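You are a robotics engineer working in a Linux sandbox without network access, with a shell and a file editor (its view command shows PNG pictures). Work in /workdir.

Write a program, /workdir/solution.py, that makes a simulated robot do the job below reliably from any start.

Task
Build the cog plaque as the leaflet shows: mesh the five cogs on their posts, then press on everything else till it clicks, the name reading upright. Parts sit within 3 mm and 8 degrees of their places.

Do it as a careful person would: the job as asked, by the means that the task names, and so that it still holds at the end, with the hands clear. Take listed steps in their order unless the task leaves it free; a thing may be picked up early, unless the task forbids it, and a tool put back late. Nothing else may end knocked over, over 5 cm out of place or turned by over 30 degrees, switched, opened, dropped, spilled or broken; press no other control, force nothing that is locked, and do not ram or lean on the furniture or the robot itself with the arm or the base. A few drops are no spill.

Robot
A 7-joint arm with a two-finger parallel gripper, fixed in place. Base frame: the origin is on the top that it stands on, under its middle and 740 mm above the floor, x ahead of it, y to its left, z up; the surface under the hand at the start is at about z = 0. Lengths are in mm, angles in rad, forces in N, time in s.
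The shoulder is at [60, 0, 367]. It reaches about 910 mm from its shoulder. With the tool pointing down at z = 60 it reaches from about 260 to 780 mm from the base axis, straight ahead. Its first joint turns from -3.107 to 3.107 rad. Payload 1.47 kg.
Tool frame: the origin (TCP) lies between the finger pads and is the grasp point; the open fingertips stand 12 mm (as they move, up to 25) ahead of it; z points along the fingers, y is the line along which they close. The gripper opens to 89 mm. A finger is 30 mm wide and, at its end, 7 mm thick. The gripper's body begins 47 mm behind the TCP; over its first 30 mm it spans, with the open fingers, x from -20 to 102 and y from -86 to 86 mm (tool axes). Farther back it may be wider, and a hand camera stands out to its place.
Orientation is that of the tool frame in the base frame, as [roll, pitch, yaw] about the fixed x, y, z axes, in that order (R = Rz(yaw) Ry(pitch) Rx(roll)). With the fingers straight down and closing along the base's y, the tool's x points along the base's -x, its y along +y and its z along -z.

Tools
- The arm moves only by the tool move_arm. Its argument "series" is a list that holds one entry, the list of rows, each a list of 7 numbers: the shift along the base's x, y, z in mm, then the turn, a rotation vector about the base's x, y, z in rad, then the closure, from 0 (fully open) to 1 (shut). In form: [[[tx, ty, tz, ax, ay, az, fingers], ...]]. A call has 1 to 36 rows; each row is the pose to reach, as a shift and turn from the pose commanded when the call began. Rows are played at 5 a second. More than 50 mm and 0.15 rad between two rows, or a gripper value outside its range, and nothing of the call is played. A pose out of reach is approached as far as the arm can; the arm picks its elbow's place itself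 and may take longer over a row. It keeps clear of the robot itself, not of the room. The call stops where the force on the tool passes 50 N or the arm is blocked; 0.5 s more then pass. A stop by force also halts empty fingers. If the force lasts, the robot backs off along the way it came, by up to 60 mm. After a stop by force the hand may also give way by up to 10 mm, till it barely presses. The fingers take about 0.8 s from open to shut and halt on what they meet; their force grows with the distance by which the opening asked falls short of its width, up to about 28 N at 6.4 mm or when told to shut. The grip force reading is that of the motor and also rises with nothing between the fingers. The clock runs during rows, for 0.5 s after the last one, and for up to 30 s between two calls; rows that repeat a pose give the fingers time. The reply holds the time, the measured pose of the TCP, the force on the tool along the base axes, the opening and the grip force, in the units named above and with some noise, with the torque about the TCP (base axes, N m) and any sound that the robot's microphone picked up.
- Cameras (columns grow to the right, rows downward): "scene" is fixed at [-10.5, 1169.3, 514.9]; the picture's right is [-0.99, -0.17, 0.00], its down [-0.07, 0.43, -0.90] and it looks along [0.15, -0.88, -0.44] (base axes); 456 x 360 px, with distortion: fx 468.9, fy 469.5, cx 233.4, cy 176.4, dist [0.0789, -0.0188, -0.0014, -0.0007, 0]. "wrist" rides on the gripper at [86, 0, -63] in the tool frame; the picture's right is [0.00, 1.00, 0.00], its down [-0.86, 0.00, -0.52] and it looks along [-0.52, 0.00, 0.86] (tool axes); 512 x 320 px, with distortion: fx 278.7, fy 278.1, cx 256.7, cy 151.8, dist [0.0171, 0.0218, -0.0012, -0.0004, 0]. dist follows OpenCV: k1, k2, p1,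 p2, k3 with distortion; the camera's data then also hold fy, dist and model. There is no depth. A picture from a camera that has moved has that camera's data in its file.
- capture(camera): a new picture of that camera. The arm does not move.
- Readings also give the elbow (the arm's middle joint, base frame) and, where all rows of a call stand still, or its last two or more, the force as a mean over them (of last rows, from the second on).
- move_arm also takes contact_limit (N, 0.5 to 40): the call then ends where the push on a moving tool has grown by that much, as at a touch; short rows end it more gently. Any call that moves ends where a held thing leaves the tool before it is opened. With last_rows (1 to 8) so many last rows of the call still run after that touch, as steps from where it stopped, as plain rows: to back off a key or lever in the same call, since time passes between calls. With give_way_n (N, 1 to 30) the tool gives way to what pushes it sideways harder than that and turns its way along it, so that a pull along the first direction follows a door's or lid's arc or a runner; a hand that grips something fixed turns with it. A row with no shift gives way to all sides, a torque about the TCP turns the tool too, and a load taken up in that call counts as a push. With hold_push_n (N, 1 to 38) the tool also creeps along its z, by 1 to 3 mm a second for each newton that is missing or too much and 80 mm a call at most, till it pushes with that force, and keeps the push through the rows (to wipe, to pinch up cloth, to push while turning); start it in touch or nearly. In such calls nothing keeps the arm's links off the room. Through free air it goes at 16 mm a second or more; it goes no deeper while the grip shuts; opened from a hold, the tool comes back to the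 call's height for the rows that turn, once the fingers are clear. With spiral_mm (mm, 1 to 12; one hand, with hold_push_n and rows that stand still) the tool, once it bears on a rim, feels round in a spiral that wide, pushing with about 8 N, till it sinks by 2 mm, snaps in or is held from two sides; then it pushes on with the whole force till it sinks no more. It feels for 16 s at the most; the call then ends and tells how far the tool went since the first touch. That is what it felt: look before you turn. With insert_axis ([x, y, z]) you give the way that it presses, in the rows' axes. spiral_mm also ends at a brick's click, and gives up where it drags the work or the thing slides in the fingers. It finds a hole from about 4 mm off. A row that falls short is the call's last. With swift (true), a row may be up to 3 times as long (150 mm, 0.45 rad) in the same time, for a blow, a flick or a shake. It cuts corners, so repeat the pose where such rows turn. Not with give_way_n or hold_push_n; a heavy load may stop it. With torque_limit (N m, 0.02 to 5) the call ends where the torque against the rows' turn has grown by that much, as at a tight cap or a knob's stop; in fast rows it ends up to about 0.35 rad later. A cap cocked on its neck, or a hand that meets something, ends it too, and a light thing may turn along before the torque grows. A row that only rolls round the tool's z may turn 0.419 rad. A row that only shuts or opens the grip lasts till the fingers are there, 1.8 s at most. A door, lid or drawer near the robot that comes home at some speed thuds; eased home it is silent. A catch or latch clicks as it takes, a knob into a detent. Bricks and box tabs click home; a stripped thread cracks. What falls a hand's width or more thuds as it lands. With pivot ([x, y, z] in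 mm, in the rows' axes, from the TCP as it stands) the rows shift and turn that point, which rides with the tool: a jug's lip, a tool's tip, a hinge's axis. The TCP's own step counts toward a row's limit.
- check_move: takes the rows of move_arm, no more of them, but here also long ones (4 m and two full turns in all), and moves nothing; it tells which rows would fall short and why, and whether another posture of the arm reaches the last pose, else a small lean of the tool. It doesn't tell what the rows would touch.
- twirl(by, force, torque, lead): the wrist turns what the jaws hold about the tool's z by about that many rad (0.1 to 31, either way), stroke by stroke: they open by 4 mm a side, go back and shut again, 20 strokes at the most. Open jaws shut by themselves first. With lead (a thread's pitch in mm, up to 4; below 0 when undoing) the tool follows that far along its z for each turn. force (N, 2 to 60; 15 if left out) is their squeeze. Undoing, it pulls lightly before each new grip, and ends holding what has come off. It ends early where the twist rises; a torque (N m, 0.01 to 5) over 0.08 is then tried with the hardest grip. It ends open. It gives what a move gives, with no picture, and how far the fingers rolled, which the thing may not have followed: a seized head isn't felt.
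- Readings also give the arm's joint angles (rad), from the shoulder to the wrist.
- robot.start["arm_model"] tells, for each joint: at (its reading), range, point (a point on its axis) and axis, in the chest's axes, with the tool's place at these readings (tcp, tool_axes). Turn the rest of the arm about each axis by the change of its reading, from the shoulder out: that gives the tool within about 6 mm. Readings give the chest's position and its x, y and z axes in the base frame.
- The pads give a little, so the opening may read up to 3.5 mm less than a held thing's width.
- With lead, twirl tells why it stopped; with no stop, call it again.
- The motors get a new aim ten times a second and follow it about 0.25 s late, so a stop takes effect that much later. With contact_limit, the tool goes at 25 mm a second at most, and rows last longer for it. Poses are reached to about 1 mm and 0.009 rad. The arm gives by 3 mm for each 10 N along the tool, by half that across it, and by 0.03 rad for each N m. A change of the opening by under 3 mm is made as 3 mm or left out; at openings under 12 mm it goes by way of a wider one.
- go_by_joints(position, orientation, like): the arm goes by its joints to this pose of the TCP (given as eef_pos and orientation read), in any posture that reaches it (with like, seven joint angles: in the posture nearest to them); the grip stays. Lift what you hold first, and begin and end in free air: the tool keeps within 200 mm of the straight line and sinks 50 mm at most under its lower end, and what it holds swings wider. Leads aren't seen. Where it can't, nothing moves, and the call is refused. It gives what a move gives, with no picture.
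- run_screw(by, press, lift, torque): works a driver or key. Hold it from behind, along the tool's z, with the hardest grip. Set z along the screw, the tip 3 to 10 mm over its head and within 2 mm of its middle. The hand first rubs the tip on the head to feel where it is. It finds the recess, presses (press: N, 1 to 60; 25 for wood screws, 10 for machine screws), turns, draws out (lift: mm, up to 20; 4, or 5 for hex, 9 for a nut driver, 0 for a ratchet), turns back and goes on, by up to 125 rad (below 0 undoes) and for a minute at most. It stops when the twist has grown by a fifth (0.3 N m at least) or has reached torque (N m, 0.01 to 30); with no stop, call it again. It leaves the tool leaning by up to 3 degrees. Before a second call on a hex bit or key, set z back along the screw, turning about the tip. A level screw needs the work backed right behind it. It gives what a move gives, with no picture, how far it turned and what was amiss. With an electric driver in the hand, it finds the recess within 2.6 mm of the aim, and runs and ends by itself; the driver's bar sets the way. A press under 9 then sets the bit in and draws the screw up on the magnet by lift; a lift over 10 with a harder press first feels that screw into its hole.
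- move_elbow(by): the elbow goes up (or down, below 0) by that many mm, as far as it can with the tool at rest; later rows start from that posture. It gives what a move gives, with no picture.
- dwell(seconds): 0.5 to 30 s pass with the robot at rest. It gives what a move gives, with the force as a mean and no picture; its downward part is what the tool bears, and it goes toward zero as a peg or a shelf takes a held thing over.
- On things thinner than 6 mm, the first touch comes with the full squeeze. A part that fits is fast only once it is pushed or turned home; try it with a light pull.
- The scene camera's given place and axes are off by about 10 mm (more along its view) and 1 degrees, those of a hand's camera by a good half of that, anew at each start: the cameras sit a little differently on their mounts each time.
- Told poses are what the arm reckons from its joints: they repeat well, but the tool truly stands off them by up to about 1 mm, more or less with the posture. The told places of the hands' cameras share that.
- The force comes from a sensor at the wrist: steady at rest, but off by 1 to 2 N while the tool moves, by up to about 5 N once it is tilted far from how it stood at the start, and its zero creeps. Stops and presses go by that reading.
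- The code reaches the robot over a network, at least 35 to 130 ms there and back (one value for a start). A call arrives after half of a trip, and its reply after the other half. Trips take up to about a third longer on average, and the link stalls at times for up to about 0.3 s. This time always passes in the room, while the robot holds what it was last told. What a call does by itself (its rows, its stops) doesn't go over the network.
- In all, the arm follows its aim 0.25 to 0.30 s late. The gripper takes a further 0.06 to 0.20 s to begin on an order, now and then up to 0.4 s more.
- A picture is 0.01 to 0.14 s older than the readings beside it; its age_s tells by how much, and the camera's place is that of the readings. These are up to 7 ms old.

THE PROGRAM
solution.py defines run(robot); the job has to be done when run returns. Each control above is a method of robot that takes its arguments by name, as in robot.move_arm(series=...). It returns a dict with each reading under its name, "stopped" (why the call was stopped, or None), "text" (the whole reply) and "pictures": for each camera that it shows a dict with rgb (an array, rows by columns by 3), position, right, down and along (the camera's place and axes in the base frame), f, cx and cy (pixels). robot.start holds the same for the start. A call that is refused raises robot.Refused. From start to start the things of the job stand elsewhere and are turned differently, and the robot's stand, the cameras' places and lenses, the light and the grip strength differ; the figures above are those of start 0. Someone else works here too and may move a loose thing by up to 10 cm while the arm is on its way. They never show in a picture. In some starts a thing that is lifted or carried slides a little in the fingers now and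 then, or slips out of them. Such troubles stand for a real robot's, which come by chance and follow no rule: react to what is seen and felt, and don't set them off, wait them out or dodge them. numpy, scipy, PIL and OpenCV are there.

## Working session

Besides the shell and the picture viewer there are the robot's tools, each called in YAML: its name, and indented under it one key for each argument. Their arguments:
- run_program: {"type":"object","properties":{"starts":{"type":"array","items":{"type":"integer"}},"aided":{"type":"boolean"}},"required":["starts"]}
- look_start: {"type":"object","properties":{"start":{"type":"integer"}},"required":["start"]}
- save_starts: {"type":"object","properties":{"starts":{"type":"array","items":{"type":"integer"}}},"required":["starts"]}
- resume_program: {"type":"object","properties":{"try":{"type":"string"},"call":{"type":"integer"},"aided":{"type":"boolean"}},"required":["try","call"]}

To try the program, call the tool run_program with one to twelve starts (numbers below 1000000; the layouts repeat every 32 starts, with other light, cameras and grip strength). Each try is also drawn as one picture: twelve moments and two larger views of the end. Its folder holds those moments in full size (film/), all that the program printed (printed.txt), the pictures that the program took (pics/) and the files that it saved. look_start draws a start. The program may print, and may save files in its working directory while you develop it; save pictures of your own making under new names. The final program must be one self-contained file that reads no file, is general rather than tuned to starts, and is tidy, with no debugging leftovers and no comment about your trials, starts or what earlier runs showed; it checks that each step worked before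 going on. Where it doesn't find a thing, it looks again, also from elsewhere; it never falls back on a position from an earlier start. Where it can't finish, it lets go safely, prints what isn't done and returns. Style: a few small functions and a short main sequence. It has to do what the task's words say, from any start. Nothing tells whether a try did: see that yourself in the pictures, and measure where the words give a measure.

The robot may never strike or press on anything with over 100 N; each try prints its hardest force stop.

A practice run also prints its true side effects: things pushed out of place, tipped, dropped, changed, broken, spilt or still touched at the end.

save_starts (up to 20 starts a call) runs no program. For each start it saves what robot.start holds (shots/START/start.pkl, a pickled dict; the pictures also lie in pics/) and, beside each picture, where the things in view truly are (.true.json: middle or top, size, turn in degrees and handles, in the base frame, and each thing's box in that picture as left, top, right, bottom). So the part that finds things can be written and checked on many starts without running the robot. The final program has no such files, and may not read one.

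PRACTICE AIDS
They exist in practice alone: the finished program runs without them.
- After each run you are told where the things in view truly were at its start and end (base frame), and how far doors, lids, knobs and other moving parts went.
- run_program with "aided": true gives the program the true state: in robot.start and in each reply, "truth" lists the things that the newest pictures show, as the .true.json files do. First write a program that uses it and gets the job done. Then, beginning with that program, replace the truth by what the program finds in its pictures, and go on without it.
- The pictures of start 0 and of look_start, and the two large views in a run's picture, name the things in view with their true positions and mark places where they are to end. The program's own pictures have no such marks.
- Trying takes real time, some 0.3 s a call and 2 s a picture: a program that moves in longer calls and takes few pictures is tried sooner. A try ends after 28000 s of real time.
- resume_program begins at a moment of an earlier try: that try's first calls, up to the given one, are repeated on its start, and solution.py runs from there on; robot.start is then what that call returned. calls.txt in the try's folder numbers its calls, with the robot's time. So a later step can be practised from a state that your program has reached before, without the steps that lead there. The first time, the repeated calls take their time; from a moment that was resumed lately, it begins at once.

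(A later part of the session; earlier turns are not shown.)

run_program:
  starts: [38,39,42,46,47,48,50,52,53,54,55,56]
  aided: true

```text
start 38: the program ran to its end; ended at 1086 s after 716 calls; force stops 0; side effects: none; picture: runs/028_start38/film.png
truly, at the start (base frame, mm): brass cog middle [349.0, 475.0, 15.0], turned -90.0 degrees; steel cog middle [263.0, 530.0, 15.0], turned -108.0 degrees; copper cog middle [349.0, 621.0, 15.0], turned -141.0 degrees; teal cog middle [257.0, 465.0, 15.0], turned -21.0 degrees; iron cog middle [151.0, 636.0, 15.0], turned -146.0 degrees; pink rose cap middle [112.0, 395.0, 9.0], turned 59.0 degrees; pink rose cap middle [348.0, 105.0, 15.0], turned -53.0 degrees; pink rose cap middle [90.0, 440.0, 9.0], turned 11.0 degrees; pink rose cap middle [361.0, -9.0, 15.0], turned 176.0 degrees; pink rose cap middle [168.0, 495.0, 15.0], turned -26.0 degrees; pearl pin middle [422.0, -52.0, 7.0], turned 14.0 degrees; pearl pin middle [318.0, -139.0, 7.0], turned 171.0 degrees; pearl pin middle [275.0, 16.0, 13.0], turned -137.0 degrees; pearl pin middle [255.0, -22.0, 13.0], turned -128.0 degrees; crank knob middle [318.0, -5.0, 12.0], turned 135.0 degrees; clock dial middle [285.0, 82.0, 11.0], turned 109.0 degrees
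truly, at the end (base frame, mm): brass cog middle [287.0, 342.0, 33.0], turned -99.0 degrees; steel cog middle [311.0, 300.0, 33.0], turned 146.0 degrees; copper cog middle [284.0, 269.0, 33.0], turned -101.0 degrees; teal cog middle [310.0, 233.0, 33.0], turned 144.0 degrees; iron cog middle [288.0, 199.0, 33.0], turned 97.0 degrees; pink rose cap middle [311.0, 233.0, 51.0], turned -74.0 degrees; pink rose cap middle [312.0, 300.0, 51.0], turned -79.0 degrees; pink rose cap middle [285.0, 270.0, 52.0], turned -70.0 degrees; pink rose cap middle [288.0, 198.0, 51.0], turned 114.0 degrees; pink rose cap middle [288.0, 342.0, 51.0], turned -111.0 degrees; pearl pin middle [349.0, 391.0, 23.0], turned 98.0 degrees; pearl pin middle [349.0, 159.0, 23.0], turned 98.0 degrees; pearl pin middle [209.0, 159.0, 23.0], turned -119.0 degrees; pearl pin middle [209.0, 391.0, 23.0], turned 152.0 degrees; crank knob middle [283.0, 319.0, 48.0], turned 118.0 degrees; clock dial middle [227.0, 211.0, 25.0], turned -89.0 degrees
All parts are fitted.

start 39: the program ran to its end; ended at 1105 s after 728 calls; force stops 0; side effects: none; picture: runs/028_start39/film.png
truly, at the start (base frame, mm): brass cog middle [625.0, -349.0, 15.0], turned -180.0 degrees; steel cog middle [772.0, -265.0, 15.0], turned 93.0 degrees; copper cog middle [801.0, -347.0, 15.0], turned 105.0 degrees; teal cog middle [634.0, -249.0, 15.0], turned -85.0 degrees; iron cog middle [783.0, -192.0, 15.0], turned -4.0 degrees; pink rose cap middle [683.0, -183.0, 15.0], turned -34.0 degrees; pink rose cap middle [323.0, -393.0, 15.0], turned 6.0 degrees; pink rose cap middle [535.0, -60.0, 9.0], turned 157.0 degrees; pink rose cap middle [168.0, -305.0, 15.0], turned -85.0 degrees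; pink rose cap middle [338.0, -99.0, 9.0], turned 35.0 degrees; pearl pin middle [122.0, -377.0, 13.0], turned 143.0 degrees; pearl pin middle [84.0, -422.0, 7.0], turned -12.0 degrees; pearl pin middle [192.0, -401.0, 13.0], turned 59.0 degrees; crank knob middle [32.0, -318.0, 9.0], turned -130.0 degrees; clock dial middle [227.0, -325.0, 11.0], turned -115.0 degrees; name plate middle [161.0, -216.0, 11.0], turned -96.0 degrees
truly, at the end (base frame, mm): brass cog middle [491.0, -287.0, 33.0], turned 177.0 degrees; steel cog middle [449.0, -311.0, 33.0], turned 151.0 degrees; copper cog middle [419.0, -284.0, 33.0], turned -101.0 degrees; teal cog middle [383.0, -310.0, 33.0], turned -5.0 degrees; iron cog middle [347.0, -288.0, 33.0], turned -143.0 degrees; pink rose cap middle [491.0, -287.0, 51.0], turned 59.0 degrees; pink rose cap middle [348.0, -287.0, 51.0], turned 6.0 degrees; pink rose cap middle [382.0, -310.0, 51.0], turned 71.0 degrees; pink rose cap middle [450.0, -311.0, 51.0], turned -46.0 degrees; pink rose cap middle [419.0, -283.0, 51.0], turned -19.0 degrees; pearl pin middle [309.0, -209.0, 24.0], turned -174.0 degrees; pearl pin middle [309.0, -349.0, 24.0], turned -137.0 degrees; pearl pin middle [541.0, -209.0, 23.0], turned 102.0 degrees; pearl pin middle [541.0, -349.0, 23.0], turned 34.0 degrees; crank knob middle [468.0, -286.0, 48.0], turned -9.0 degrees; clock dial middle [361.0, -227.0, 25.0], turned 179.0 degrees
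Trying again: the move was stopped: the held thing left the tool; the commanded pose is now the measured one.
Trying again: the dial is no longer where it was seen.
All parts are fitted.

start 42: the program ran to its end; ended at 873 s after 564 calls; force stops 0; side effects: none; picture: runs/028_start42/film.png
truly, at the start (base frame, mm): brass cog middle [625.0, -349.0, 15.0], turned -180.0 degrees; steel cog middle [781.0, -280.0, 15.0], turned 120.0 degrees; copper cog middle [800.0, -350.0, 15.0], turned -82.0 degrees; teal cog middle [615.0, -257.0, 15.0], turned -111.0 degrees; iron cog middle [758.0, -189.0, 15.0], turned -100.0 degrees; pink rose cap middle [483.0, -101.0, 9.0], turned -65.0 degrees; pink rose cap middle [339.0, -403.0, 15.0], turned -143.0 degrees; pink rose cap middle [551.0, -39.0, 9.0], turned 113.0 degrees; pink rose cap middle [35.0, -422.0, 9.0], turned 156.0 degrees; pink rose cap middle [695.0, -213.0, 15.0], turned 52.0 degrees; pearl pin middle [192.0, -406.0, 13.0], turned 56.0 degrees; pearl pin middle [107.0, -350.0, 13.0], turned -19.0 degrees; pearl pin middle [196.0, -277.0, 13.0], turned -164.0 degrees; crank knob middle [166.0, -335.0, 12.0], turned -99.0 degrees; clock dial middle [258.0, -357.0, 11.0], turned 19.0 degrees; name plate middle [379.0, -145.0, 10.0], turned -41.0 degrees
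truly, at the end (base frame, mm): brass cog middle [492.0, -287.0, 33.0], turned -178.0 degrees; steel cog middle [449.0, -312.0, 33.0], turned -32.0 degrees; copper cog middle [419.0, -284.0, 33.0], turned 68.0 degrees; teal cog middle [383.0, -310.0, 33.0], turned -162.0 degrees; iron cog middle [348.0, -288.0, 33.0], turned -177.0 degrees; pink rose cap middle [492.0, -287.0, 51.0], turned -36.0 degrees; pink rose cap middle [383.0, -311.0, 51.0], turned -164.0 degrees; pink rose cap middle [347.0, -288.0, 51.0], turned 67.0 degrees; pink rose cap middle [418.0, -284.0, 51.0], turned 88.0 degrees; pink rose cap middle [449.0, -312.0, 51.0], turned 51.0 degrees; pearl pin middle [541.0, -350.0, 23.0], turned 36.0 degrees; pearl pin middle [309.0, -349.0, 24.0], turned -144.0 degrees; pearl pin middle [309.0, -209.0, 23.0], turned 175.0 degrees; pearl pin middle [541.0, -210.0, 23.0], turned 71.0 degrees; crank knob middle [468.0, -288.0, 48.0], turned 81.0 degrees; clock dial middle [361.0, -227.0, 25.0], turned -179.0 degrees
All parts are fitted.

start 46: the program ran to its end; ended at 1153 s after 700 calls; force stops 0; side effects: none; picture: runs/028_start46/film.png
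truly, at the start (base frame, mm): brass cog middle [349.0, 525.0, 15.0], turned -90.0 degrees; steel cog middle [285.0, 708.0, 14.0], turned -12.0 degrees; copper cog middle [369.0, 699.0, 15.0], turned 85.0 degrees; teal cog middle [264.0, 528.0, 15.0], turned -43.0 degrees; iron cog middle [174.0, 713.0, 13.0], turned -22.0 degrees; pink rose cap middle [118.0, 303.0, 9.0], turned 42.0 degrees; pink rose cap middle [395.0, 173.0, 15.0], turned 139.0 degrees; pink rose cap middle [136.0, 543.0, 9.0], turned -4.0 degrees; pink rose cap middle [418.0, -51.0, 13.0], turned 85.0 degrees; pink rose cap middle [41.0, 432.0, 9.0], turned 160.0 degrees; crank knob middle [430.0, 26.0, 6.0], turned -6.0 degrees; clock dial middle [277.0, 143.0, 11.0], turned 80.0 degrees; name plate middle [219.0, 125.0, 11.0], turned -90.0 degrees; cog plaque leaflet middle [545.0, 291.0, 133.0], turned -95.0 degrees; organza roll middle [629.0, -195.0, 75.0], turned 90.0 degrees; cog project board middle [279.0, 325.0, 9.0], turned -90.0 degrees
truly, at the end (base frame, mm): brass cog middle [287.0, 392.0, 33.0], turned -91.0 degrees; steel cog middle [312.0, 349.0, 33.0], turned 175.0 degrees; copper cog middle [283.0, 319.0, 33.0], turned 64.0 degrees; teal cog middle [309.0, 283.0, 33.0], turned -29.0 degrees; iron cog middle [287.0, 248.0, 33.0], turned -49.0 degrees; pink rose cap middle [287.0, 392.0, 51.0], turned 87.0 degrees; pink rose cap middle [283.0, 319.0, 51.0], turned 96.0 degrees; pink rose cap middle [312.0, 349.0, 51.0], turned -77.0 degrees; pink rose cap middle [287.0, 248.0, 51.0], turned 123.0 degrees; pink rose cap middle [310.0, 282.0, 51.0], turned -150.0 degrees; pearl pin middle [349.0, 441.0, 23.0], turned 129.0 degrees; pearl pin middle [208.0, 209.0, 23.0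], turned 17.0 degrees; pearl pin middle [348.0, 209.0, 23.0], turned -83.0 degrees; pearl pin middle [210.0, 442.0, 24.0], turned 162.0 degrees; crank knob middle [287.0, 368.0, 48.0], turned 26.0 degrees; clock dial middle [226.0, 261.0, 25.0], turned -90.0 degrees
All parts are fitted.

start 47: the program ran to its end; ended at 1173 s after 747 calls; force stops 0; side effects: none; picture: runs/028_start47/film.png
truly, at the start (base frame, mm): brass cog middle [349.0, 525.0, 15.0], turned -90.0 degrees; steel cog middle [402.0, 628.0, 15.0], turned 78.0 degrees; copper cog middle [332.0, 683.0, 15.0], turned 12.0 degrees; teal cog middle [257.0, 515.0, 15.0], turned -21.0 degrees; iron cog middle [145.0, 667.0, 14.0], turned -16.0 degrees; pink rose cap middle [107.0, 288.0, 9.0], turned 129.0 degrees; pink rose cap middle [405.0, 321.0, 15.0], turned -106.0 degrees; pink rose cap middle [233.0, 602.0, 15.0], turned -72.0 degrees; pink rose cap middle [380.0, 95.0, 15.0], turned -90.0 degrees; pink rose cap middle [108.0, 391.0, 9.0], turned -138.0 degrees; pearl pin middle [297.0, 27.0, 13.0], turned 60.0 degrees; pearl pin middle [254.0, 15.0, 13.0], turned 14.0 degrees; pearl pin middle [435.0, 91.0, 7.0], turned 110.0 degrees; pearl pin middle [260.0, 47.0, 13.0], turned -21.0 degrees; crank knob middle [330.0, -81.0, 6.0], turned -19.0 degrees; clock dial middle [290.0, 113.0, 11.0], turned 47.0 degrees
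truly, at the end (base frame, mm): brass cog middle [287.0, 392.0, 33.0], turned -96.0 degrees; steel cog middle [311.0, 350.0, 33.0], turned 175.0 degrees; copper cog middle [284.0, 319.0, 33.0], turned -98.0 degrees; teal cog middle [310.0, 283.0, 33.0], turned -37.0 degrees; iron cog middle [288.0, 248.0, 33.0], turned 25.0 degrees; pink rose cap middle [287.0, 391.0, 51.0], turned 169.0 degrees; pink rose cap middle [310.0, 284.0, 51.0], turned -13.0 degrees; pink rose cap middle [284.0, 318.0, 51.0], turned 159.0 degrees; pink rose cap middle [288.0, 248.0, 51.0], turned -51.0 degrees; pink rose cap middle [312.0, 349.0, 51.0], turned -111.0 degrees; pearl pin middle [209.0, 209.0, 23.0], turned -111.0 degrees; pearl pin middle [349.0, 441.0, 23.0], turned 157.0 degrees; pearl pin middle [349.0, 209.0, 24.0], turned 60.0 degrees; pearl pin middle [209.0, 442.0, 24.0], turned -131.0 degrees; crank knob middle [285.0, 369.0, 48.0], turned 125.0 degrees; clock dial middle [227.0, 261.0, 25.0], turned -91.0 degrees
All parts are fitted.

start 48: the program ran to its end; ended at 1293 s after 807 calls; force stops 0; side effects: none; picture: runs/028_start48/film.png
truly, at the start (base frame, mm): brass cog middle [349.0, 575.0, 15.0], turned -90.0 degrees; steel cog middle [249.0, 638.0, 15.0], turned 15.0 degrees; copper cog middle [404.0, 704.0, 15.0], turned 169.0 degrees; teal cog middle [257.0, 565.0, 15.0], turned -21.0 degrees; iron cog middle [214.0, 758.0, 14.0], turned 116.0 degrees; pink rose cap middle [107.0, 407.0, 9.0], turned -125.0 degrees; pink rose cap middle [347.0, 210.0, 15.0], turned -178.0 degrees; pink rose cap middle [115.0, 512.0, 9.0], turned 38.0 degrees; pink rose cap middle [398.0, 124.0, 15.0], turned -91.0 degrees; pink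 rose cap middle [151.0, 685.0, 15.0], turned -166.0 degrees; pearl pin middle [325.0, 138.0, 14.0], turned -96.0 degrees; pearl pin middle [243.0, -18.0, 8.0], turned -152.0 degrees; pearl pin middle [298.0, 90.0, 13.0], turned 162.0 degrees; pearl pin middle [379.0, 62.0, 14.0], turned -68.0 degrees; crank knob middle [270.0, -33.0, 6.0], turned 47.0 degrees; clock dial middle [399.0, 301.0, 11.0], turned -3.0 degrees
truly, at the end (base frame, mm): brass cog middle [287.0, 441.0, 33.0], turned -89.0 degrees; steel cog middle [311.0, 399.0, 33.0], turned -47.0 degrees; copper cog middle [283.0, 368.0, 33.0], turned 31.0 degrees; teal cog middle [309.0, 332.0, 33.0], turned -34.0 degrees; iron cog middle [287.0, 297.0, 33.0], turned -97.0 degrees; pink rose cap middle [311.0, 399.0, 51.0], turned 7.0 degrees; pink rose cap middle [284.0, 368.0, 51.0], turned -55.0 degrees; pink rose cap middle [310.0, 332.0, 51.0], turned -70.0 degrees; pink rose cap middle [287.0, 297.0, 51.0], turned -37.0 degrees; pink rose cap middle [287.0, 441.0, 51.0], turned -97.0 degrees; pearl pin middle [349.0, 490.0, 23.0], turned 82.0 degrees; pearl pin middle [208.0, 259.0, 24.0], turned 57.0 degrees; pearl pin middle [348.0, 258.0, 23.0], turned -123.0 degrees; pearl pin middle [209.0, 491.0, 24.0], turned 166.0 degrees; crank knob middle [287.0, 418.0, 48.0], turned -151.0 degrees; clock dial middle [226.0, 310.0, 25.0], turned -90.0 degrees
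Trying again: the pearl pin cannot be gripped.
Trying again: the pearl pin cannot be gripped.
Trying again: the pearl pin cannot be gripped.
Trying again: the pearl pin cannot be gripped.
All parts are fitted.

start 50: the program ran to its end; ended at 2119 s after 1314 calls; force stops 0; side effects: none; picture: runs/028_start50/film.png
truly, at the start (base frame, mm): brass cog middle [349.0, 475.0, 15.0], turned -90.0 degrees; steel cog middle [256.0, 639.0, 15.0], turned -68.0 degrees; copper cog middle [361.0, 635.0, 15.0], turned 161.0 degrees; teal cog middle [269.0, 454.0, 15.0], turned 105.0 degrees; iron cog middle [135.0, 597.0, 12.0], turned 127.0 degrees; pink rose cap middle [204.0, 535.0, 15.0], turned -58.0 degrees; pink rose cap middle [362.0, 88.0, 15.0], turned -144.0 degrees; pink rose cap middle [136.0, 364.0, 9.0], turned 63.0 degrees; pink rose cap middle [315.0, 19.0, 15.0], turned -89.0 degrees; pink rose cap middle [37.0, 461.0, 9.0], turned -132.0 degrees; pearl pin middle [271.0, 28.0, 13.0], turned 41.0 degrees; pearl pin middle [213.0, -46.0, 13.0], turned 141.0 degrees; pearl pin middle [347.0, -101.0, 13.0], turned -180.0 degrees; pearl pin middle [292.0, -40.0, 13.0], turned 163.0 degrees; crank knob middle [422.0, -54.0, 9.0], turned -86.0 degrees; clock dial middle [304.0, 90.0, 11.0], turned -90.0 degrees
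truly, at the end (base frame, mm): brass cog middle [287.0, 342.0, 33.0], turned -96.0 degrees; steel cog middle [311.0, 300.0, 33.0], turned -148.0 degrees; copper cog middle [283.0, 269.0, 33.0], turned 85.0 degrees; teal cog middle [309.0, 233.0, 33.0], turned 93.0 degrees; iron cog middle [287.0, 198.0, 33.0], turned 14.0 degrees; pink rose cap middle [283.0, 269.0, 51.0], turned 175.0 degrees; pink rose cap middle [287.0, 342.0, 51.0], turned -110.0 degrees; pink rose cap middle [311.0, 300.0, 51.0], turned 9.0 degrees; pink rose cap middle [286.0, 199.0, 51.0], turned 8.0 degrees; pink rose cap middle [309.0, 233.0, 51.0], turned -83.0 degrees; pearl pin middle [347.0, 159.0, 23.0], turned -102.0 degrees; pearl pin middle [207.0, 160.0, 23.0], turned 139.0 degrees; pearl pin middle [349.0, 391.0, 23.0], turned 142.0 degrees; pearl pin middle [209.0, 392.0, 23.0], turned 170.0 degrees; crank knob middle [284.0, 319.0, 48.0], turned 124.0 degrees; clock dial middle [226.0, 212.0, 25.0], turned -90.0 degrees
Trying again: there is no room to press the pearl pin.
Trying again: there is no room to press the pearl pin.
Trying again: there is no room to press the pearl pin.
Trying again: there is no room to press the pearl pin.
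Trying again: there is no room to press the pearl pin.
Trying again: there is no room to press the pearl pin.
Trying again: there is no room to press the pearl pin.
Trying again: there is no room to press the pearl pin.
Trying again: there is no room to press the pearl pin.
The pearl pin could not be fitted.
Trying again: there is no room to press the pearl pin.
Trying again: there is no room to press the pearl pin.
Trying again: there is no room to press the pearl pin.
Trying again: there is no room to press the pearl pin.
Trying again: there is no room to press the pearl pin.
Trying again: there is no room to press the pearl pin.
Trying again: there is no room to press the pearl pin.
Trying again: there is no room to press the pearl pin.
Trying again: there is no room to press the pearl pin.
All parts are fitted.

start 52: the simulator could not run this start; take another

start 53: the program ran to its end; ended at 1172 s after 691 calls; force stops 0; side effects: none; picture: runs/028_start53/film.png
truly, at the start (base frame, mm): brass cog middle [689.0, 195.0, 15.0], turned -135.0 degrees; steel cog middle [744.0, 353.0, 15.0], turned -85.0 degrees; copper cog middle [675.0, 306.0, 15.0], turned 39.0 degrees; teal cog middle [617.0, 253.0, 15.0], turned -66.0 degrees; iron cog middle [678.0, 453.0, 15.0], turned -105.0 degrees; pink rose cap middle [610.0, 323.0, 15.0], turned 126.0 degrees; pink rose cap middle [634.0, 76.0, 15.0], turned 156.0 degrees; pink rose cap middle [486.0, 355.0, 9.0], turned 156.0 degrees; pink rose cap middle [319.0, -60.0, 15.0], turned 34.0 degrees; pink rose cap middle [572.0, 391.0, 10.0], turned -134.0 degrees; pearl pin middle [267.0, -115.0, 13.0], turned 111.0 degrees; pearl pin middle [355.0, -219.0, 13.0],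 turned -148.0 degrees; crank knob middle [354.0, -139.0, 12.0], turned -151.0 degrees; clock dial middle [385.0, -45.0, 11.0], turned -135.0 degrees; name plate middle [378.0, 239.0, 5.0], turned 44.0 degrees; slate plaque middle [498.0, 103.0, 27.0], turned -135.0 degrees
truly, at the end (base frame, mm): brass cog middle [551.0, 145.0, 33.0], turned -136.0 degrees; steel cog middle [538.0, 97.0, 33.0], turned 165.0 degrees; copper cog middle [496.0, 95.0, 33.0], turned -43.0 degrees; teal cog middle [489.0, 52.0, 33.0], turned -76.0 degrees; iron cog middle [449.0, 43.0, 33.0], turned 76.0 degrees; pink rose cap middle [538.0, 97.0, 51.0], turned 173.0 degrees; pink rose cap middle [449.0, 43.0, 51.0], turned 57.0 degrees; pink rose cap middle [489.0, 51.0, 51.0], turned 119.0 degrees; pink rose cap middle [550.0, 145.0, 51.0], turned 60.0 degrees; pink rose cap middle [497.0, 96.0, 51.0], turned -37.0 degrees; pearl pin middle [629.0, 135.0, 23.0], turned 100.0 degrees; pearl pin middle [366.0, 71.0, 23.0], turned -111.0 degrees; pearl pin middle [531.0, 235.0, 23.0], turned -155.0 degrees; pearl pin middle [464.0, -28.0, 23.0], turned -75.0 degrees; crank knob middle [534.0, 128.0, 48.0], turned 79.0 degrees; clock dial middle [416.0, 95.0, 25.0], turned -135.0 degrees
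Trying again: the crank knob does not stand in its place.
All parts are fitted.

start 54: the program ran to its end; ended at 2011 s after 1235 calls; force stops 0; side effects: none; picture: runs/028_start54/film.png
truly, at the start (base frame, mm): brass cog middle [349.0, 475.0, 15.0], turned -90.0 degrees; steel cog middle [316.0, 665.0, 12.0], turned 168.0 degrees; copper cog middle [397.0, 621.0, 15.0], turned -158.0 degrees; teal cog middle [246.0, 445.0, 15.0], turned 117.0 degrees; iron cog middle [163.0, 630.0, 15.0], turned 8.0 degrees; pink rose cap middle [121.0, 369.0, 9.0], turned -138.0 degrees; pink rose cap middle [395.0, 179.0, 15.0], turned 78.0 degrees; pink rose cap middle [77.0, 484.0, 9.0], turned 135.0 degrees; pink rose cap middle [370.0, -93.0, 15.0], turned 112.0 degrees; pink rose cap middle [154.0, 265.0, 15.0], turned -91.0 degrees; pearl pin middle [239.0, -138.0, 7.0], turned -23.0 degrees; pearl pin middle [269.0, -193.0, 8.0], turned 63.0 degrees; pearl pin middle [432.0, -89.0, 7.0], turned -80.0 degrees; pearl pin middle [324.0, 30.0, 13.0], turned -161.0 degrees; crank knob middle [314.0, -25.0, 12.0], turned 128.0 degrees; clock dial middle [304.0, 90.0, 11.0], turned -90.0 degrees
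truly, at the end (base frame, mm): brass cog middle [287.0, 342.0, 33.0], turned -89.0 degrees; steel cog middle [312.0, 300.0, 33.0], turned -20.0 degrees; copper cog middle [284.0, 269.0, 33.0], turned 121.0 degrees; teal cog middle [311.0, 233.0, 33.0], turned 78.0 degrees; iron cog middle [288.0, 198.0, 33.0], turned -94.0 degrees; pink rose cap middle [312.0, 299.0, 51.0], turned -167.0 degrees; pink rose cap middle [284.0, 269.0, 51.0], turned 36.0 degrees; pink rose cap middle [288.0, 342.0, 51.0], turned -108.0 degrees; pink rose cap middle [289.0, 198.0, 51.0], turned -124.0 degrees; pink rose cap middle [311.0, 233.0, 51.0], turned -85.0 degrees; pearl pin middle [349.0, 392.0, 23.0], turned -141.0 degrees; pearl pin middle [210.0, 159.0, 24.0], turned -30.0 degrees; pearl pin middle [209.0, 391.0, 23.0], turned 169.0 degrees; pearl pin middle [350.0, 160.0, 23.0], turned -118.0 degrees; crank knob middle [287.0, 319.0, 48.0], turned 98.0 degrees; clock dial middle [228.0, 211.0, 25.0], turned -89.0 degrees
Trying again: the pearl pin cannot be brought to its place as it is held.
Trying again: there is no room to press the pearl pin.
Trying again: there is no room to press the pearl pin.
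Trying again: there is no room to press the pearl pin.
Trying again: there is no room to press the pearl pin.
Trying again: there is no room to press the pearl pin.
Trying again: there is no room to press the pearl pin.
Trying again: there is no room to press the pearl pin.
Trying again: there is no room to press the pearl pin.
The pearl pin could not be fitted.
Trying again: there is no room to press the pearl pin.
Trying again: there is no room to press the pearl pin.
Trying again: there is no room to press the pearl pin.
Trying again: there is no room to press the pearl pin.
Trying again: there is no room to press the pearl pin.
Trying again: there is no room to press the pearl pin.
Trying again: there is no room to press the pearl pin.
Trying again: there is no room to press the pearl pin.
Trying again: there is no room to press the pearl pin.
Trying again: there is no room to press the pearl pin.
The pearl pin could not be fitted.
Not fitted: pearl pin.

start 55: the program ran to its end; ended at 1350 s after 840 calls; force stops 0; side effects: none; picture: runs/028_start55/film.png
truly, at the start (base frame, mm): brass cog middle [349.0, 525.0, 15.0], turned -90.0 degrees; steel cog middle [308.0, 639.0, 15.0], turned -163.0 degrees; copper cog middle [202.0, 691.0, 15.0], turned -40.0 degrees; teal cog middle [257.0, 515.0, 15.0], turned -21.0 degrees; iron cog middle [352.0, 712.0, 13.0], turned 78.0 degrees; pink rose cap middle [98.0, 243.0, 9.0], turned 174.0 degrees; pink rose cap middle [403.0, 212.0, 15.0], turned -92.0 degrees; pink rose cap middle [79.0, 472.0, 9.0], turned -135.0 degrees; pink rose cap middle [286.0, 89.0, 15.0], turned 47.0 degrees; pink rose cap middle [118.0, 313.0, 9.0], turned 129.0 degrees; pearl pin middle [292.0,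 12.0, 13.0], turned -11.0 degrees; pearl pin middle [378.0, 0.0, 13.0], turned 5.0 degrees; pearl pin middle [340.0, -43.0, 13.0], turned -4.0 degrees; pearl pin middle [452.0, 6.0, 8.0], turned -83.0 degrees; crank knob middle [251.0, 20.0, 12.0], turned 146.0 degrees; clock dial middle [320.0, 158.0, 11.0], turned 108.0 degrees
truly, at the end (base frame, mm): brass cog middle [286.0, 392.0, 33.0], turned -90.0 degrees; steel cog middle [310.0, 349.0, 33.0], turned 102.0 degrees; copper cog middle [282.0, 319.0, 33.0], turned -80.0 degrees; teal cog middle [308.0, 283.0, 33.0], turned -32.0 degrees; iron cog middle [286.0, 248.0, 33.0], turned -149.0 degrees; pink rose cap middle [310.0, 349.0, 51.0], turned -163.0 degrees; pink rose cap middle [309.0, 283.0, 51.0], turned -106.0 degrees; pink rose cap middle [286.0, 247.0, 51.0], turned -161.0 degrees; pink rose cap middle [285.0, 392.0, 51.0], turned 87.0 degrees; pink rose cap middle [282.0, 319.0, 51.0], turned 84.0 degrees; pearl pin middle [207.0, 209.0, 23.0], turned -60.0 degrees; pearl pin middle [348.0, 441.0, 23.0], turned 73.0 degrees; pearl pin middle [347.0, 209.0, 23.0], turned -86.0 degrees; pearl pin middle [208.0, 442.0, 24.0], turned 48.0 degrees; crank knob middle [285.0, 368.0, 48.0], turned 97.0 degrees; clock dial middle [225.0, 261.0, 25.0], turned -91.0 degrees
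Trying again: the move was stopped: the held thing left the tool; the commanded pose is now the measured one.
Trying again: the move was stopped: the held thing left the tool; the commanded pose is now the measured one.
All parts are fitted.

start 56: the program ran to its end; ended at 1572 s after 910 calls; force stops 0; side effects: none; picture: runs/028_start56/film.png
truly, at the start (base frame, mm): brass cog middle [689.0, 195.0, 15.0], turned -135.0 degrees; steel cog middle [834.0, 302.0, 15.0], turned 72.0 degrees; copper cog middle [767.0, 258.0, 15.0], turned -89.0 degrees; teal cog middle [632.0, 254.0, 15.0], turned 158.0 degrees; iron cog middle [704.0, 324.0, 15.0], turned 155.0 degrees; pink rose cap middle [633.0, 362.0, 15.0], turned 93.0 degrees; pink rose cap middle [345.0, -11.0, 15.0], turned 140.0 degrees; pink rose cap middle [388.0, 230.0, 9.0], turned -34.0 degrees; pink rose cap middle [326.0, -245.0, 15.0], turned -36.0 degrees; pink rose cap middle [373.0, 177.0, 9.0], turned -65.0 degrees; pearl pin middle [536.0, -167.0, 8.0], turned 5.0 degrees; pearl pin middle [320.0, -52.0, 13.0], turned -123.0 degrees; pearl pin middle [353.0, -151.0, 13.0], turned -50.0 degrees; crank knob middle [296.0, -109.0, 12.0], turned 143.0 degrees; clock dial middle [392.0, -57.0, 11.0], turned -15.0 degrees; name plate middle [264.0, -62.0, 11.0], turned 123.0 degrees
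truly, at the end (base frame, mm): brass cog middle [551.0, 145.0, 33.0], turned -135.0 degrees; steel cog middle [538.0, 97.0, 33.0], turned 125.0 degrees; copper cog middle [497.0, 95.0, 33.0], turned 24.0 degrees; teal cog middle [490.0, 51.0, 33.0], turned 133.0 degrees; iron cog middle [450.0, 42.0, 33.0], turned 97.0 degrees; pink rose cap middle [450.0, 42.0, 51.0], turned -108.0 degrees; pink rose cap middle [538.0, 97.0, 51.0], turned 123.0 degrees; pink rose cap middle [497.0, 96.0, 51.0], turned -36.0 degrees; pink rose cap middle [550.0, 145.0, 51.0], turned 66.0 degrees; pink rose cap middle [490.0, 51.0, 51.0], turned 150.0 degrees; pearl pin middle [630.0, 135.0, 24.0], turned 135.0 degrees; pearl pin middle [466.0, -29.0, 23.0], turned 174.0 degrees; pearl pin middle [531.0, 235.0, 24.0], turned -157.0 degrees; crank knob middle [534.0, 128.0, 48.0], turned 156.0 degrees; clock dial middle [416.0, 95.0, 25.0], turned -136.0 degrees; name plate middle [468.0, 152.0, 25.0], turned -135.0 degrees
Trying again: the fingers did not get round the iron cog.
Trying again: the move was stopped: the held thing left the tool; the commanded pose is now the measured one.
Trying again: the move was stopped: the held thing left the tool; the commanded pose is now the measured one.
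Trying again: the pearl pin cannot be gripped.
Trying again: the pearl pin cannot be gripped.
Trying again: the pearl pin cannot be gripped.
Trying again: the pearl pin cannot be gripped.
Trying again: the pearl pin cannot be gripped.
Trying again: the pearl pin cannot be gripped.
Trying again: the pearl pin cannot be gripped.
Trying again: the pearl pin cannot be gripped.
Trying again: the pearl pin cannot be gripped.
Trying again: the pearl pin cannot be gripped.
The pearl pin could not be fitted.
Trying again: the pearl pin cannot be gripped.
Trying again: the pearl pin cannot be gripped.
Trying again: the pearl pin cannot be gripped.
Trying again: the pearl pin cannot be gripped.
Trying again: the pearl pin cannot be gripped.
Trying again: the pearl pin cannot be gripped.
Trying again: the pearl pin cannot be gripped.
Trying again: the pearl pin cannot be gripped.
Trying again: the pearl pin cannot be gripped.
Trying again: the pearl pin cannot be gripped.
The pearl pin could not be fitted.
Not fitted: pearl pin.
```

```bash
cd /workdir; ls; wc -l src/*.py; ls dev; ls runs 2>/dev/null | tail; cat dev/load.py
```

```text
dev
pics
runs
shots
solution.py
src
start0
t1.py
t2.py
t3.py
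   75 src/10_base.py
   64 src/20_camera.py
  148 src/30_plaque.py
   94 src/40_room.py
  138 src/45_parts.py
  170 src/47_fit.py
  162 src/50_arm.py
  160 src/60_cell.py
   79 src/70_find.py
  171 src/72_locate.py
  151 src/75_plan.py
  249 src/80_act.py
  121 src/85_main.py
 1782 total
a1.py
a2.py
a3.py
a4.py
a5.py
a6.py
a7.py
a8.py
b1.py
b2.py
b3.py
b4.py
b5.py
b6.py
b7.py
b8.py
b9.py
cal.pk
cal0.pkl
cal_all.py
cal_old.pk
cam0.py
devtail.py
e1.py
e2.py
e3.py
e4.py
e5.py
e6.py
e7.py
e8.py
e9.py
ex.pk
ex_all.py
explib.py
f1.py
fin.py
fits.pk
g1.py
g2.py
keep_solution.py
lint.py
load.py
mk.sh
mkparts.py
mont.py
none.py
or.pk
or_lib.py
or_make.py
parts.pk
plan_all.py
plq.npy
pr.sh
sec.sh
src_025
st0.txt
sub.py
sv.out
sv.pk
sv_all.py
t1.py
t10.py
t11.py
t12.py
t13.py
t14.py
t15.py
t2.py
t3.py
t4.py
t5.py
t6.py
t7.py
t8.py
t9.py
trk.py
truth.py
028_start42
028_start46
028_start47
028_start48
028_start50
028_start52
028_start53
028_start54
028_start55
028_start56
import os
os.environ["OMP_NUM_THREADS"]="1"; os.environ["OPENBLAS_NUM_THREADS"]="1"
import glob,pickle,json,time,sys
def log(*a): print(*a)
def err(*a): return ''
def tilt_deg(T): return round(float(np.degrees(np.arccos(np.clip(T[2,2],-1,1)))))
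for _f in sorted(glob.glob('/workdir/src/[0-8]*.py')): exec(compile(open(_f).read(),_f,'exec'))
np.set_printoptions(precision=2, suppress=True, linewidth=170)
def pkl(f,cam='wrist',mount=np.eye(4)): return Shot(pickle.load(open(f,'rb'))['pictures'][cam],mount)
def png(f,mount=np.eye(4)):
    d=json.load(open(f[:-4]+'.json')); d['rgb']=cv2.imread(f)[:,:,::-1]; return Shot(d,mount)
def save(f,im): cv2.imwrite('/workdir/pics/'+f,np.clip(im,0,255).astype(np.uint8)[...,::-1] if im.ndim==3 else np.clip(im,0,255).astype(np.uint8))
def tile(ims,cols):
    h=max(i.shape[0] for i in ims); w=max(i.shape[1] for i in ims)
    ims=[cv2.copyMakeBorder(np.clip(i,0,255).astype(np.uint8),0,h-i.shape[0],0,w-i.shape[1],0) for i in ims]
    while len(ims)%cols: ims.append(np.zeros_like(ims[0]))
    return np.vstack([np.hstack(ims[i:i+cols]) for i in range(0,len(ims),cols)])
def v6(T): return np.r_[T[:3,3],np.degrees(turn_of(T))]
def tool_of(rep): 
    T=np.eye(4); T[:3,:3]=Rotation.from_euler('xyz',rep['orientation']).as_matrix(); T[:3,3]=rep['eef_pos']; return T
def gridded(im,half,step,every=5,lab=10):
    im=np.ascontiguousarray(np.clip(im[::-1],0,255).astype(np.uint8)); h,w=im.shape[:2]
    for x in range(-int(half[0]//every)*every,int(half[0])+1,every):
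        for y in range(-int(half[1]//every)*every,int(half[1])+1,every):
            u,v=int(round(w//2+x/step)),int(round(h//2-y/step)); cv2.circle(im,(u,v),1 if x and y else 2,(0,255,0),-1)
            if x%lab==0 and y==0: cv2.putText(im,str(x),(u-8,10),0,.35,(255,255,0))
            if y%lab==0 and x==0: cv2.putText(im,str(y),(0,v+3),0,.35,(255,255,0))
    return im
def pk(f):
    d,T,g=pickle.load(open(f,'rb')); s=Shot.__new__(Shot); s.__dict__.update(d); s.tool=T; s.gap=g; return s
def pk(f):
    d,T,g=pickle.load(open(f,'rb')); s=Shot.__new__(Shot); s.__dict__.update(d); s.tool=T; s.gap=g
    s.rgb=(s.rgb*d.get('white',1)).astype(np.float32); s.name=f; return s
_pk=pk
def pk(f,mount=None):
    s=_pk(f); s.layers={}; s.n=int(f[-6:-3])
    if mount is not None: s.remount(mount)
    return s
def kind_of(name):
    for k in KINDS:
        if k.name in name: return k
def overlay(s,kind,T,zoom=3,size=200,txt=''):
    u,v=s.project(apply(T,kind.shape.middle)); z=zoom
    M=np.float32([[z,0,size/2-z*u],[0,z,size/2-z*v]]); im=np.clip(cv2.warpAffine(s.rgb,M,(size,size),flags=cv2.INTER_CUBIC),0,255).astype(np.uint8)
    p,a,st,_=kind.shape.edges(apply(inv(T),s.eye),1.0); px=(s.project(apply(T,p))-[u,v])*z+size/2
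    for (x,y),k in zip(px,st):
        if 0<=x<size-1 and 0<=y<size-1: im[int(round(y)),int(round(x))]=(0,255,0) if k else (255,255,0)
    cv2.putText(im,txt,(2,10),0,.38,(255,255,255)); return im
def tilt_of(T): return np.degrees(np.arccos(np.clip(T[2,2],-1,1)))
def facing(s,c,half,step,every=2):
    d=unit(s.eye-c); x=unit(np.cross(Z,d)); T=np.eye(4); T[:3,:3]=np.c_[x,np.cross(d,x),d]; T[:3,3]=c
    print('elev',np.degrees(np.arcsin(d[2])),'cos',np.hypot(*d[:2])); return gridded(s.flatten(T,half,step)[0],half,step,every,10)
def upright(s,c,half,step,every=2):
    d=unit((s.eye-c)*[1,1,0]); x=unit(np.cross(Z,d)); T=np.eye(4); T[:3,:3]=np.c_[x,Z,d]; T[:3,3]=c
    return gridded(s.flatten(T,half,step)[0],half,step,every,10)
class _R: pass
def cell_at(run,n):
    s=pk(f'/workdir/runs/{run}/p{n:03d}.pk'); r=_R(); r.start=pickle.load(open(f'/workdir/shots/{int(run.split("start")[1])%32}/start.pkl','rb')); r.start.setdefault('stopped',None); r.start.setdefault('text','')
    c=Cell(r); c.plaque,c.mat,c.sheet=s.plaque,s.mat,s.sheet; dec=lambda e:Part(kind_of(e[0]),e[1],e[2])
    c.loose=[dec(e) for e in s.loose]; c.fitted={STEPS[i]:dec(e) for i,e in enumerate(s.fitted)}; c.held=s.held and dec(s.held)
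    c.arm.joints,c.arm.pose,c.arm.gap=s.joints,s.tool,s.gap; return c,s
def show_route(c,goal):
    start=c.arm.joints; ch=c.arm.chain; print('start',start,ch.forward(start)[0][0][:3,3])
    for stop in c.route(goal):
        count=int(abs(stop-start)[:6].max()/1.3)+1
        for q in np.linspace(start,stop,count+1)[1:]: print('   ',q,ch.forward(q)[0][0][:3,3],ch.forward(q)[0][0][:3,2])
        start=stop
import os
DATA=[os.path.basename(os.path.dirname(f)) for f in sorted(glob.glob('/workdir/runs/02[0-3]*/data.pk'))]
def data(run): return pickle.load(open(f'/workdir/runs/{run}/data.pk','rb'))
def shot_of(run,n):
    s=pk(f'/workdir/runs/{run}/p{n:03d}.pk'); s.told[:3,3]=apply(s.tool,CAMERA[:3,3]); return s
def pmap(f,items):
    import multiprocessing as mp
    cv2.setNumThreads(1)
    with mp.Pool(2) as p: return p.map(f,items,1)
CAL=pickle.load(open('/workdir/dev/cal.pk','rb'))
RUNS=[r for r in DATA if data(r).get('survey')]
def layout(run): return int(run.split('start')[1])%32
def truths(run):
    import truth as tr
    out=[t for t in data(run)['truth'] if kind_of(t['name']) and 'leaflet' not in t['name']]
    for t in tr.things(layout(run)):
        k=kind_of(t['name'])
        if k and sum(u['name']==t['name'] for u in out)<k.count and not any(u['name']==t['name'] and np.linalg.norm(np.subtract(u['centre'],t['centre']))<12 for u in out): out.append(t)
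    return out
def data_cell(run):
    c,_=cell_at(run,data(run)['survey'][0]); c.arm.mount=CAL[run][0]; c.lay_out(CAL[run][1]); return c
def data_shot(c,run,n):
    s=shot_of(run,n); s.remount(c.arm.mount); s.hidden[:]=0; hide(s,finger_hulls(s.tool,s.gap)); hide(s,[b.skin() for b in c.screens()],3); s.n=n; return s
```

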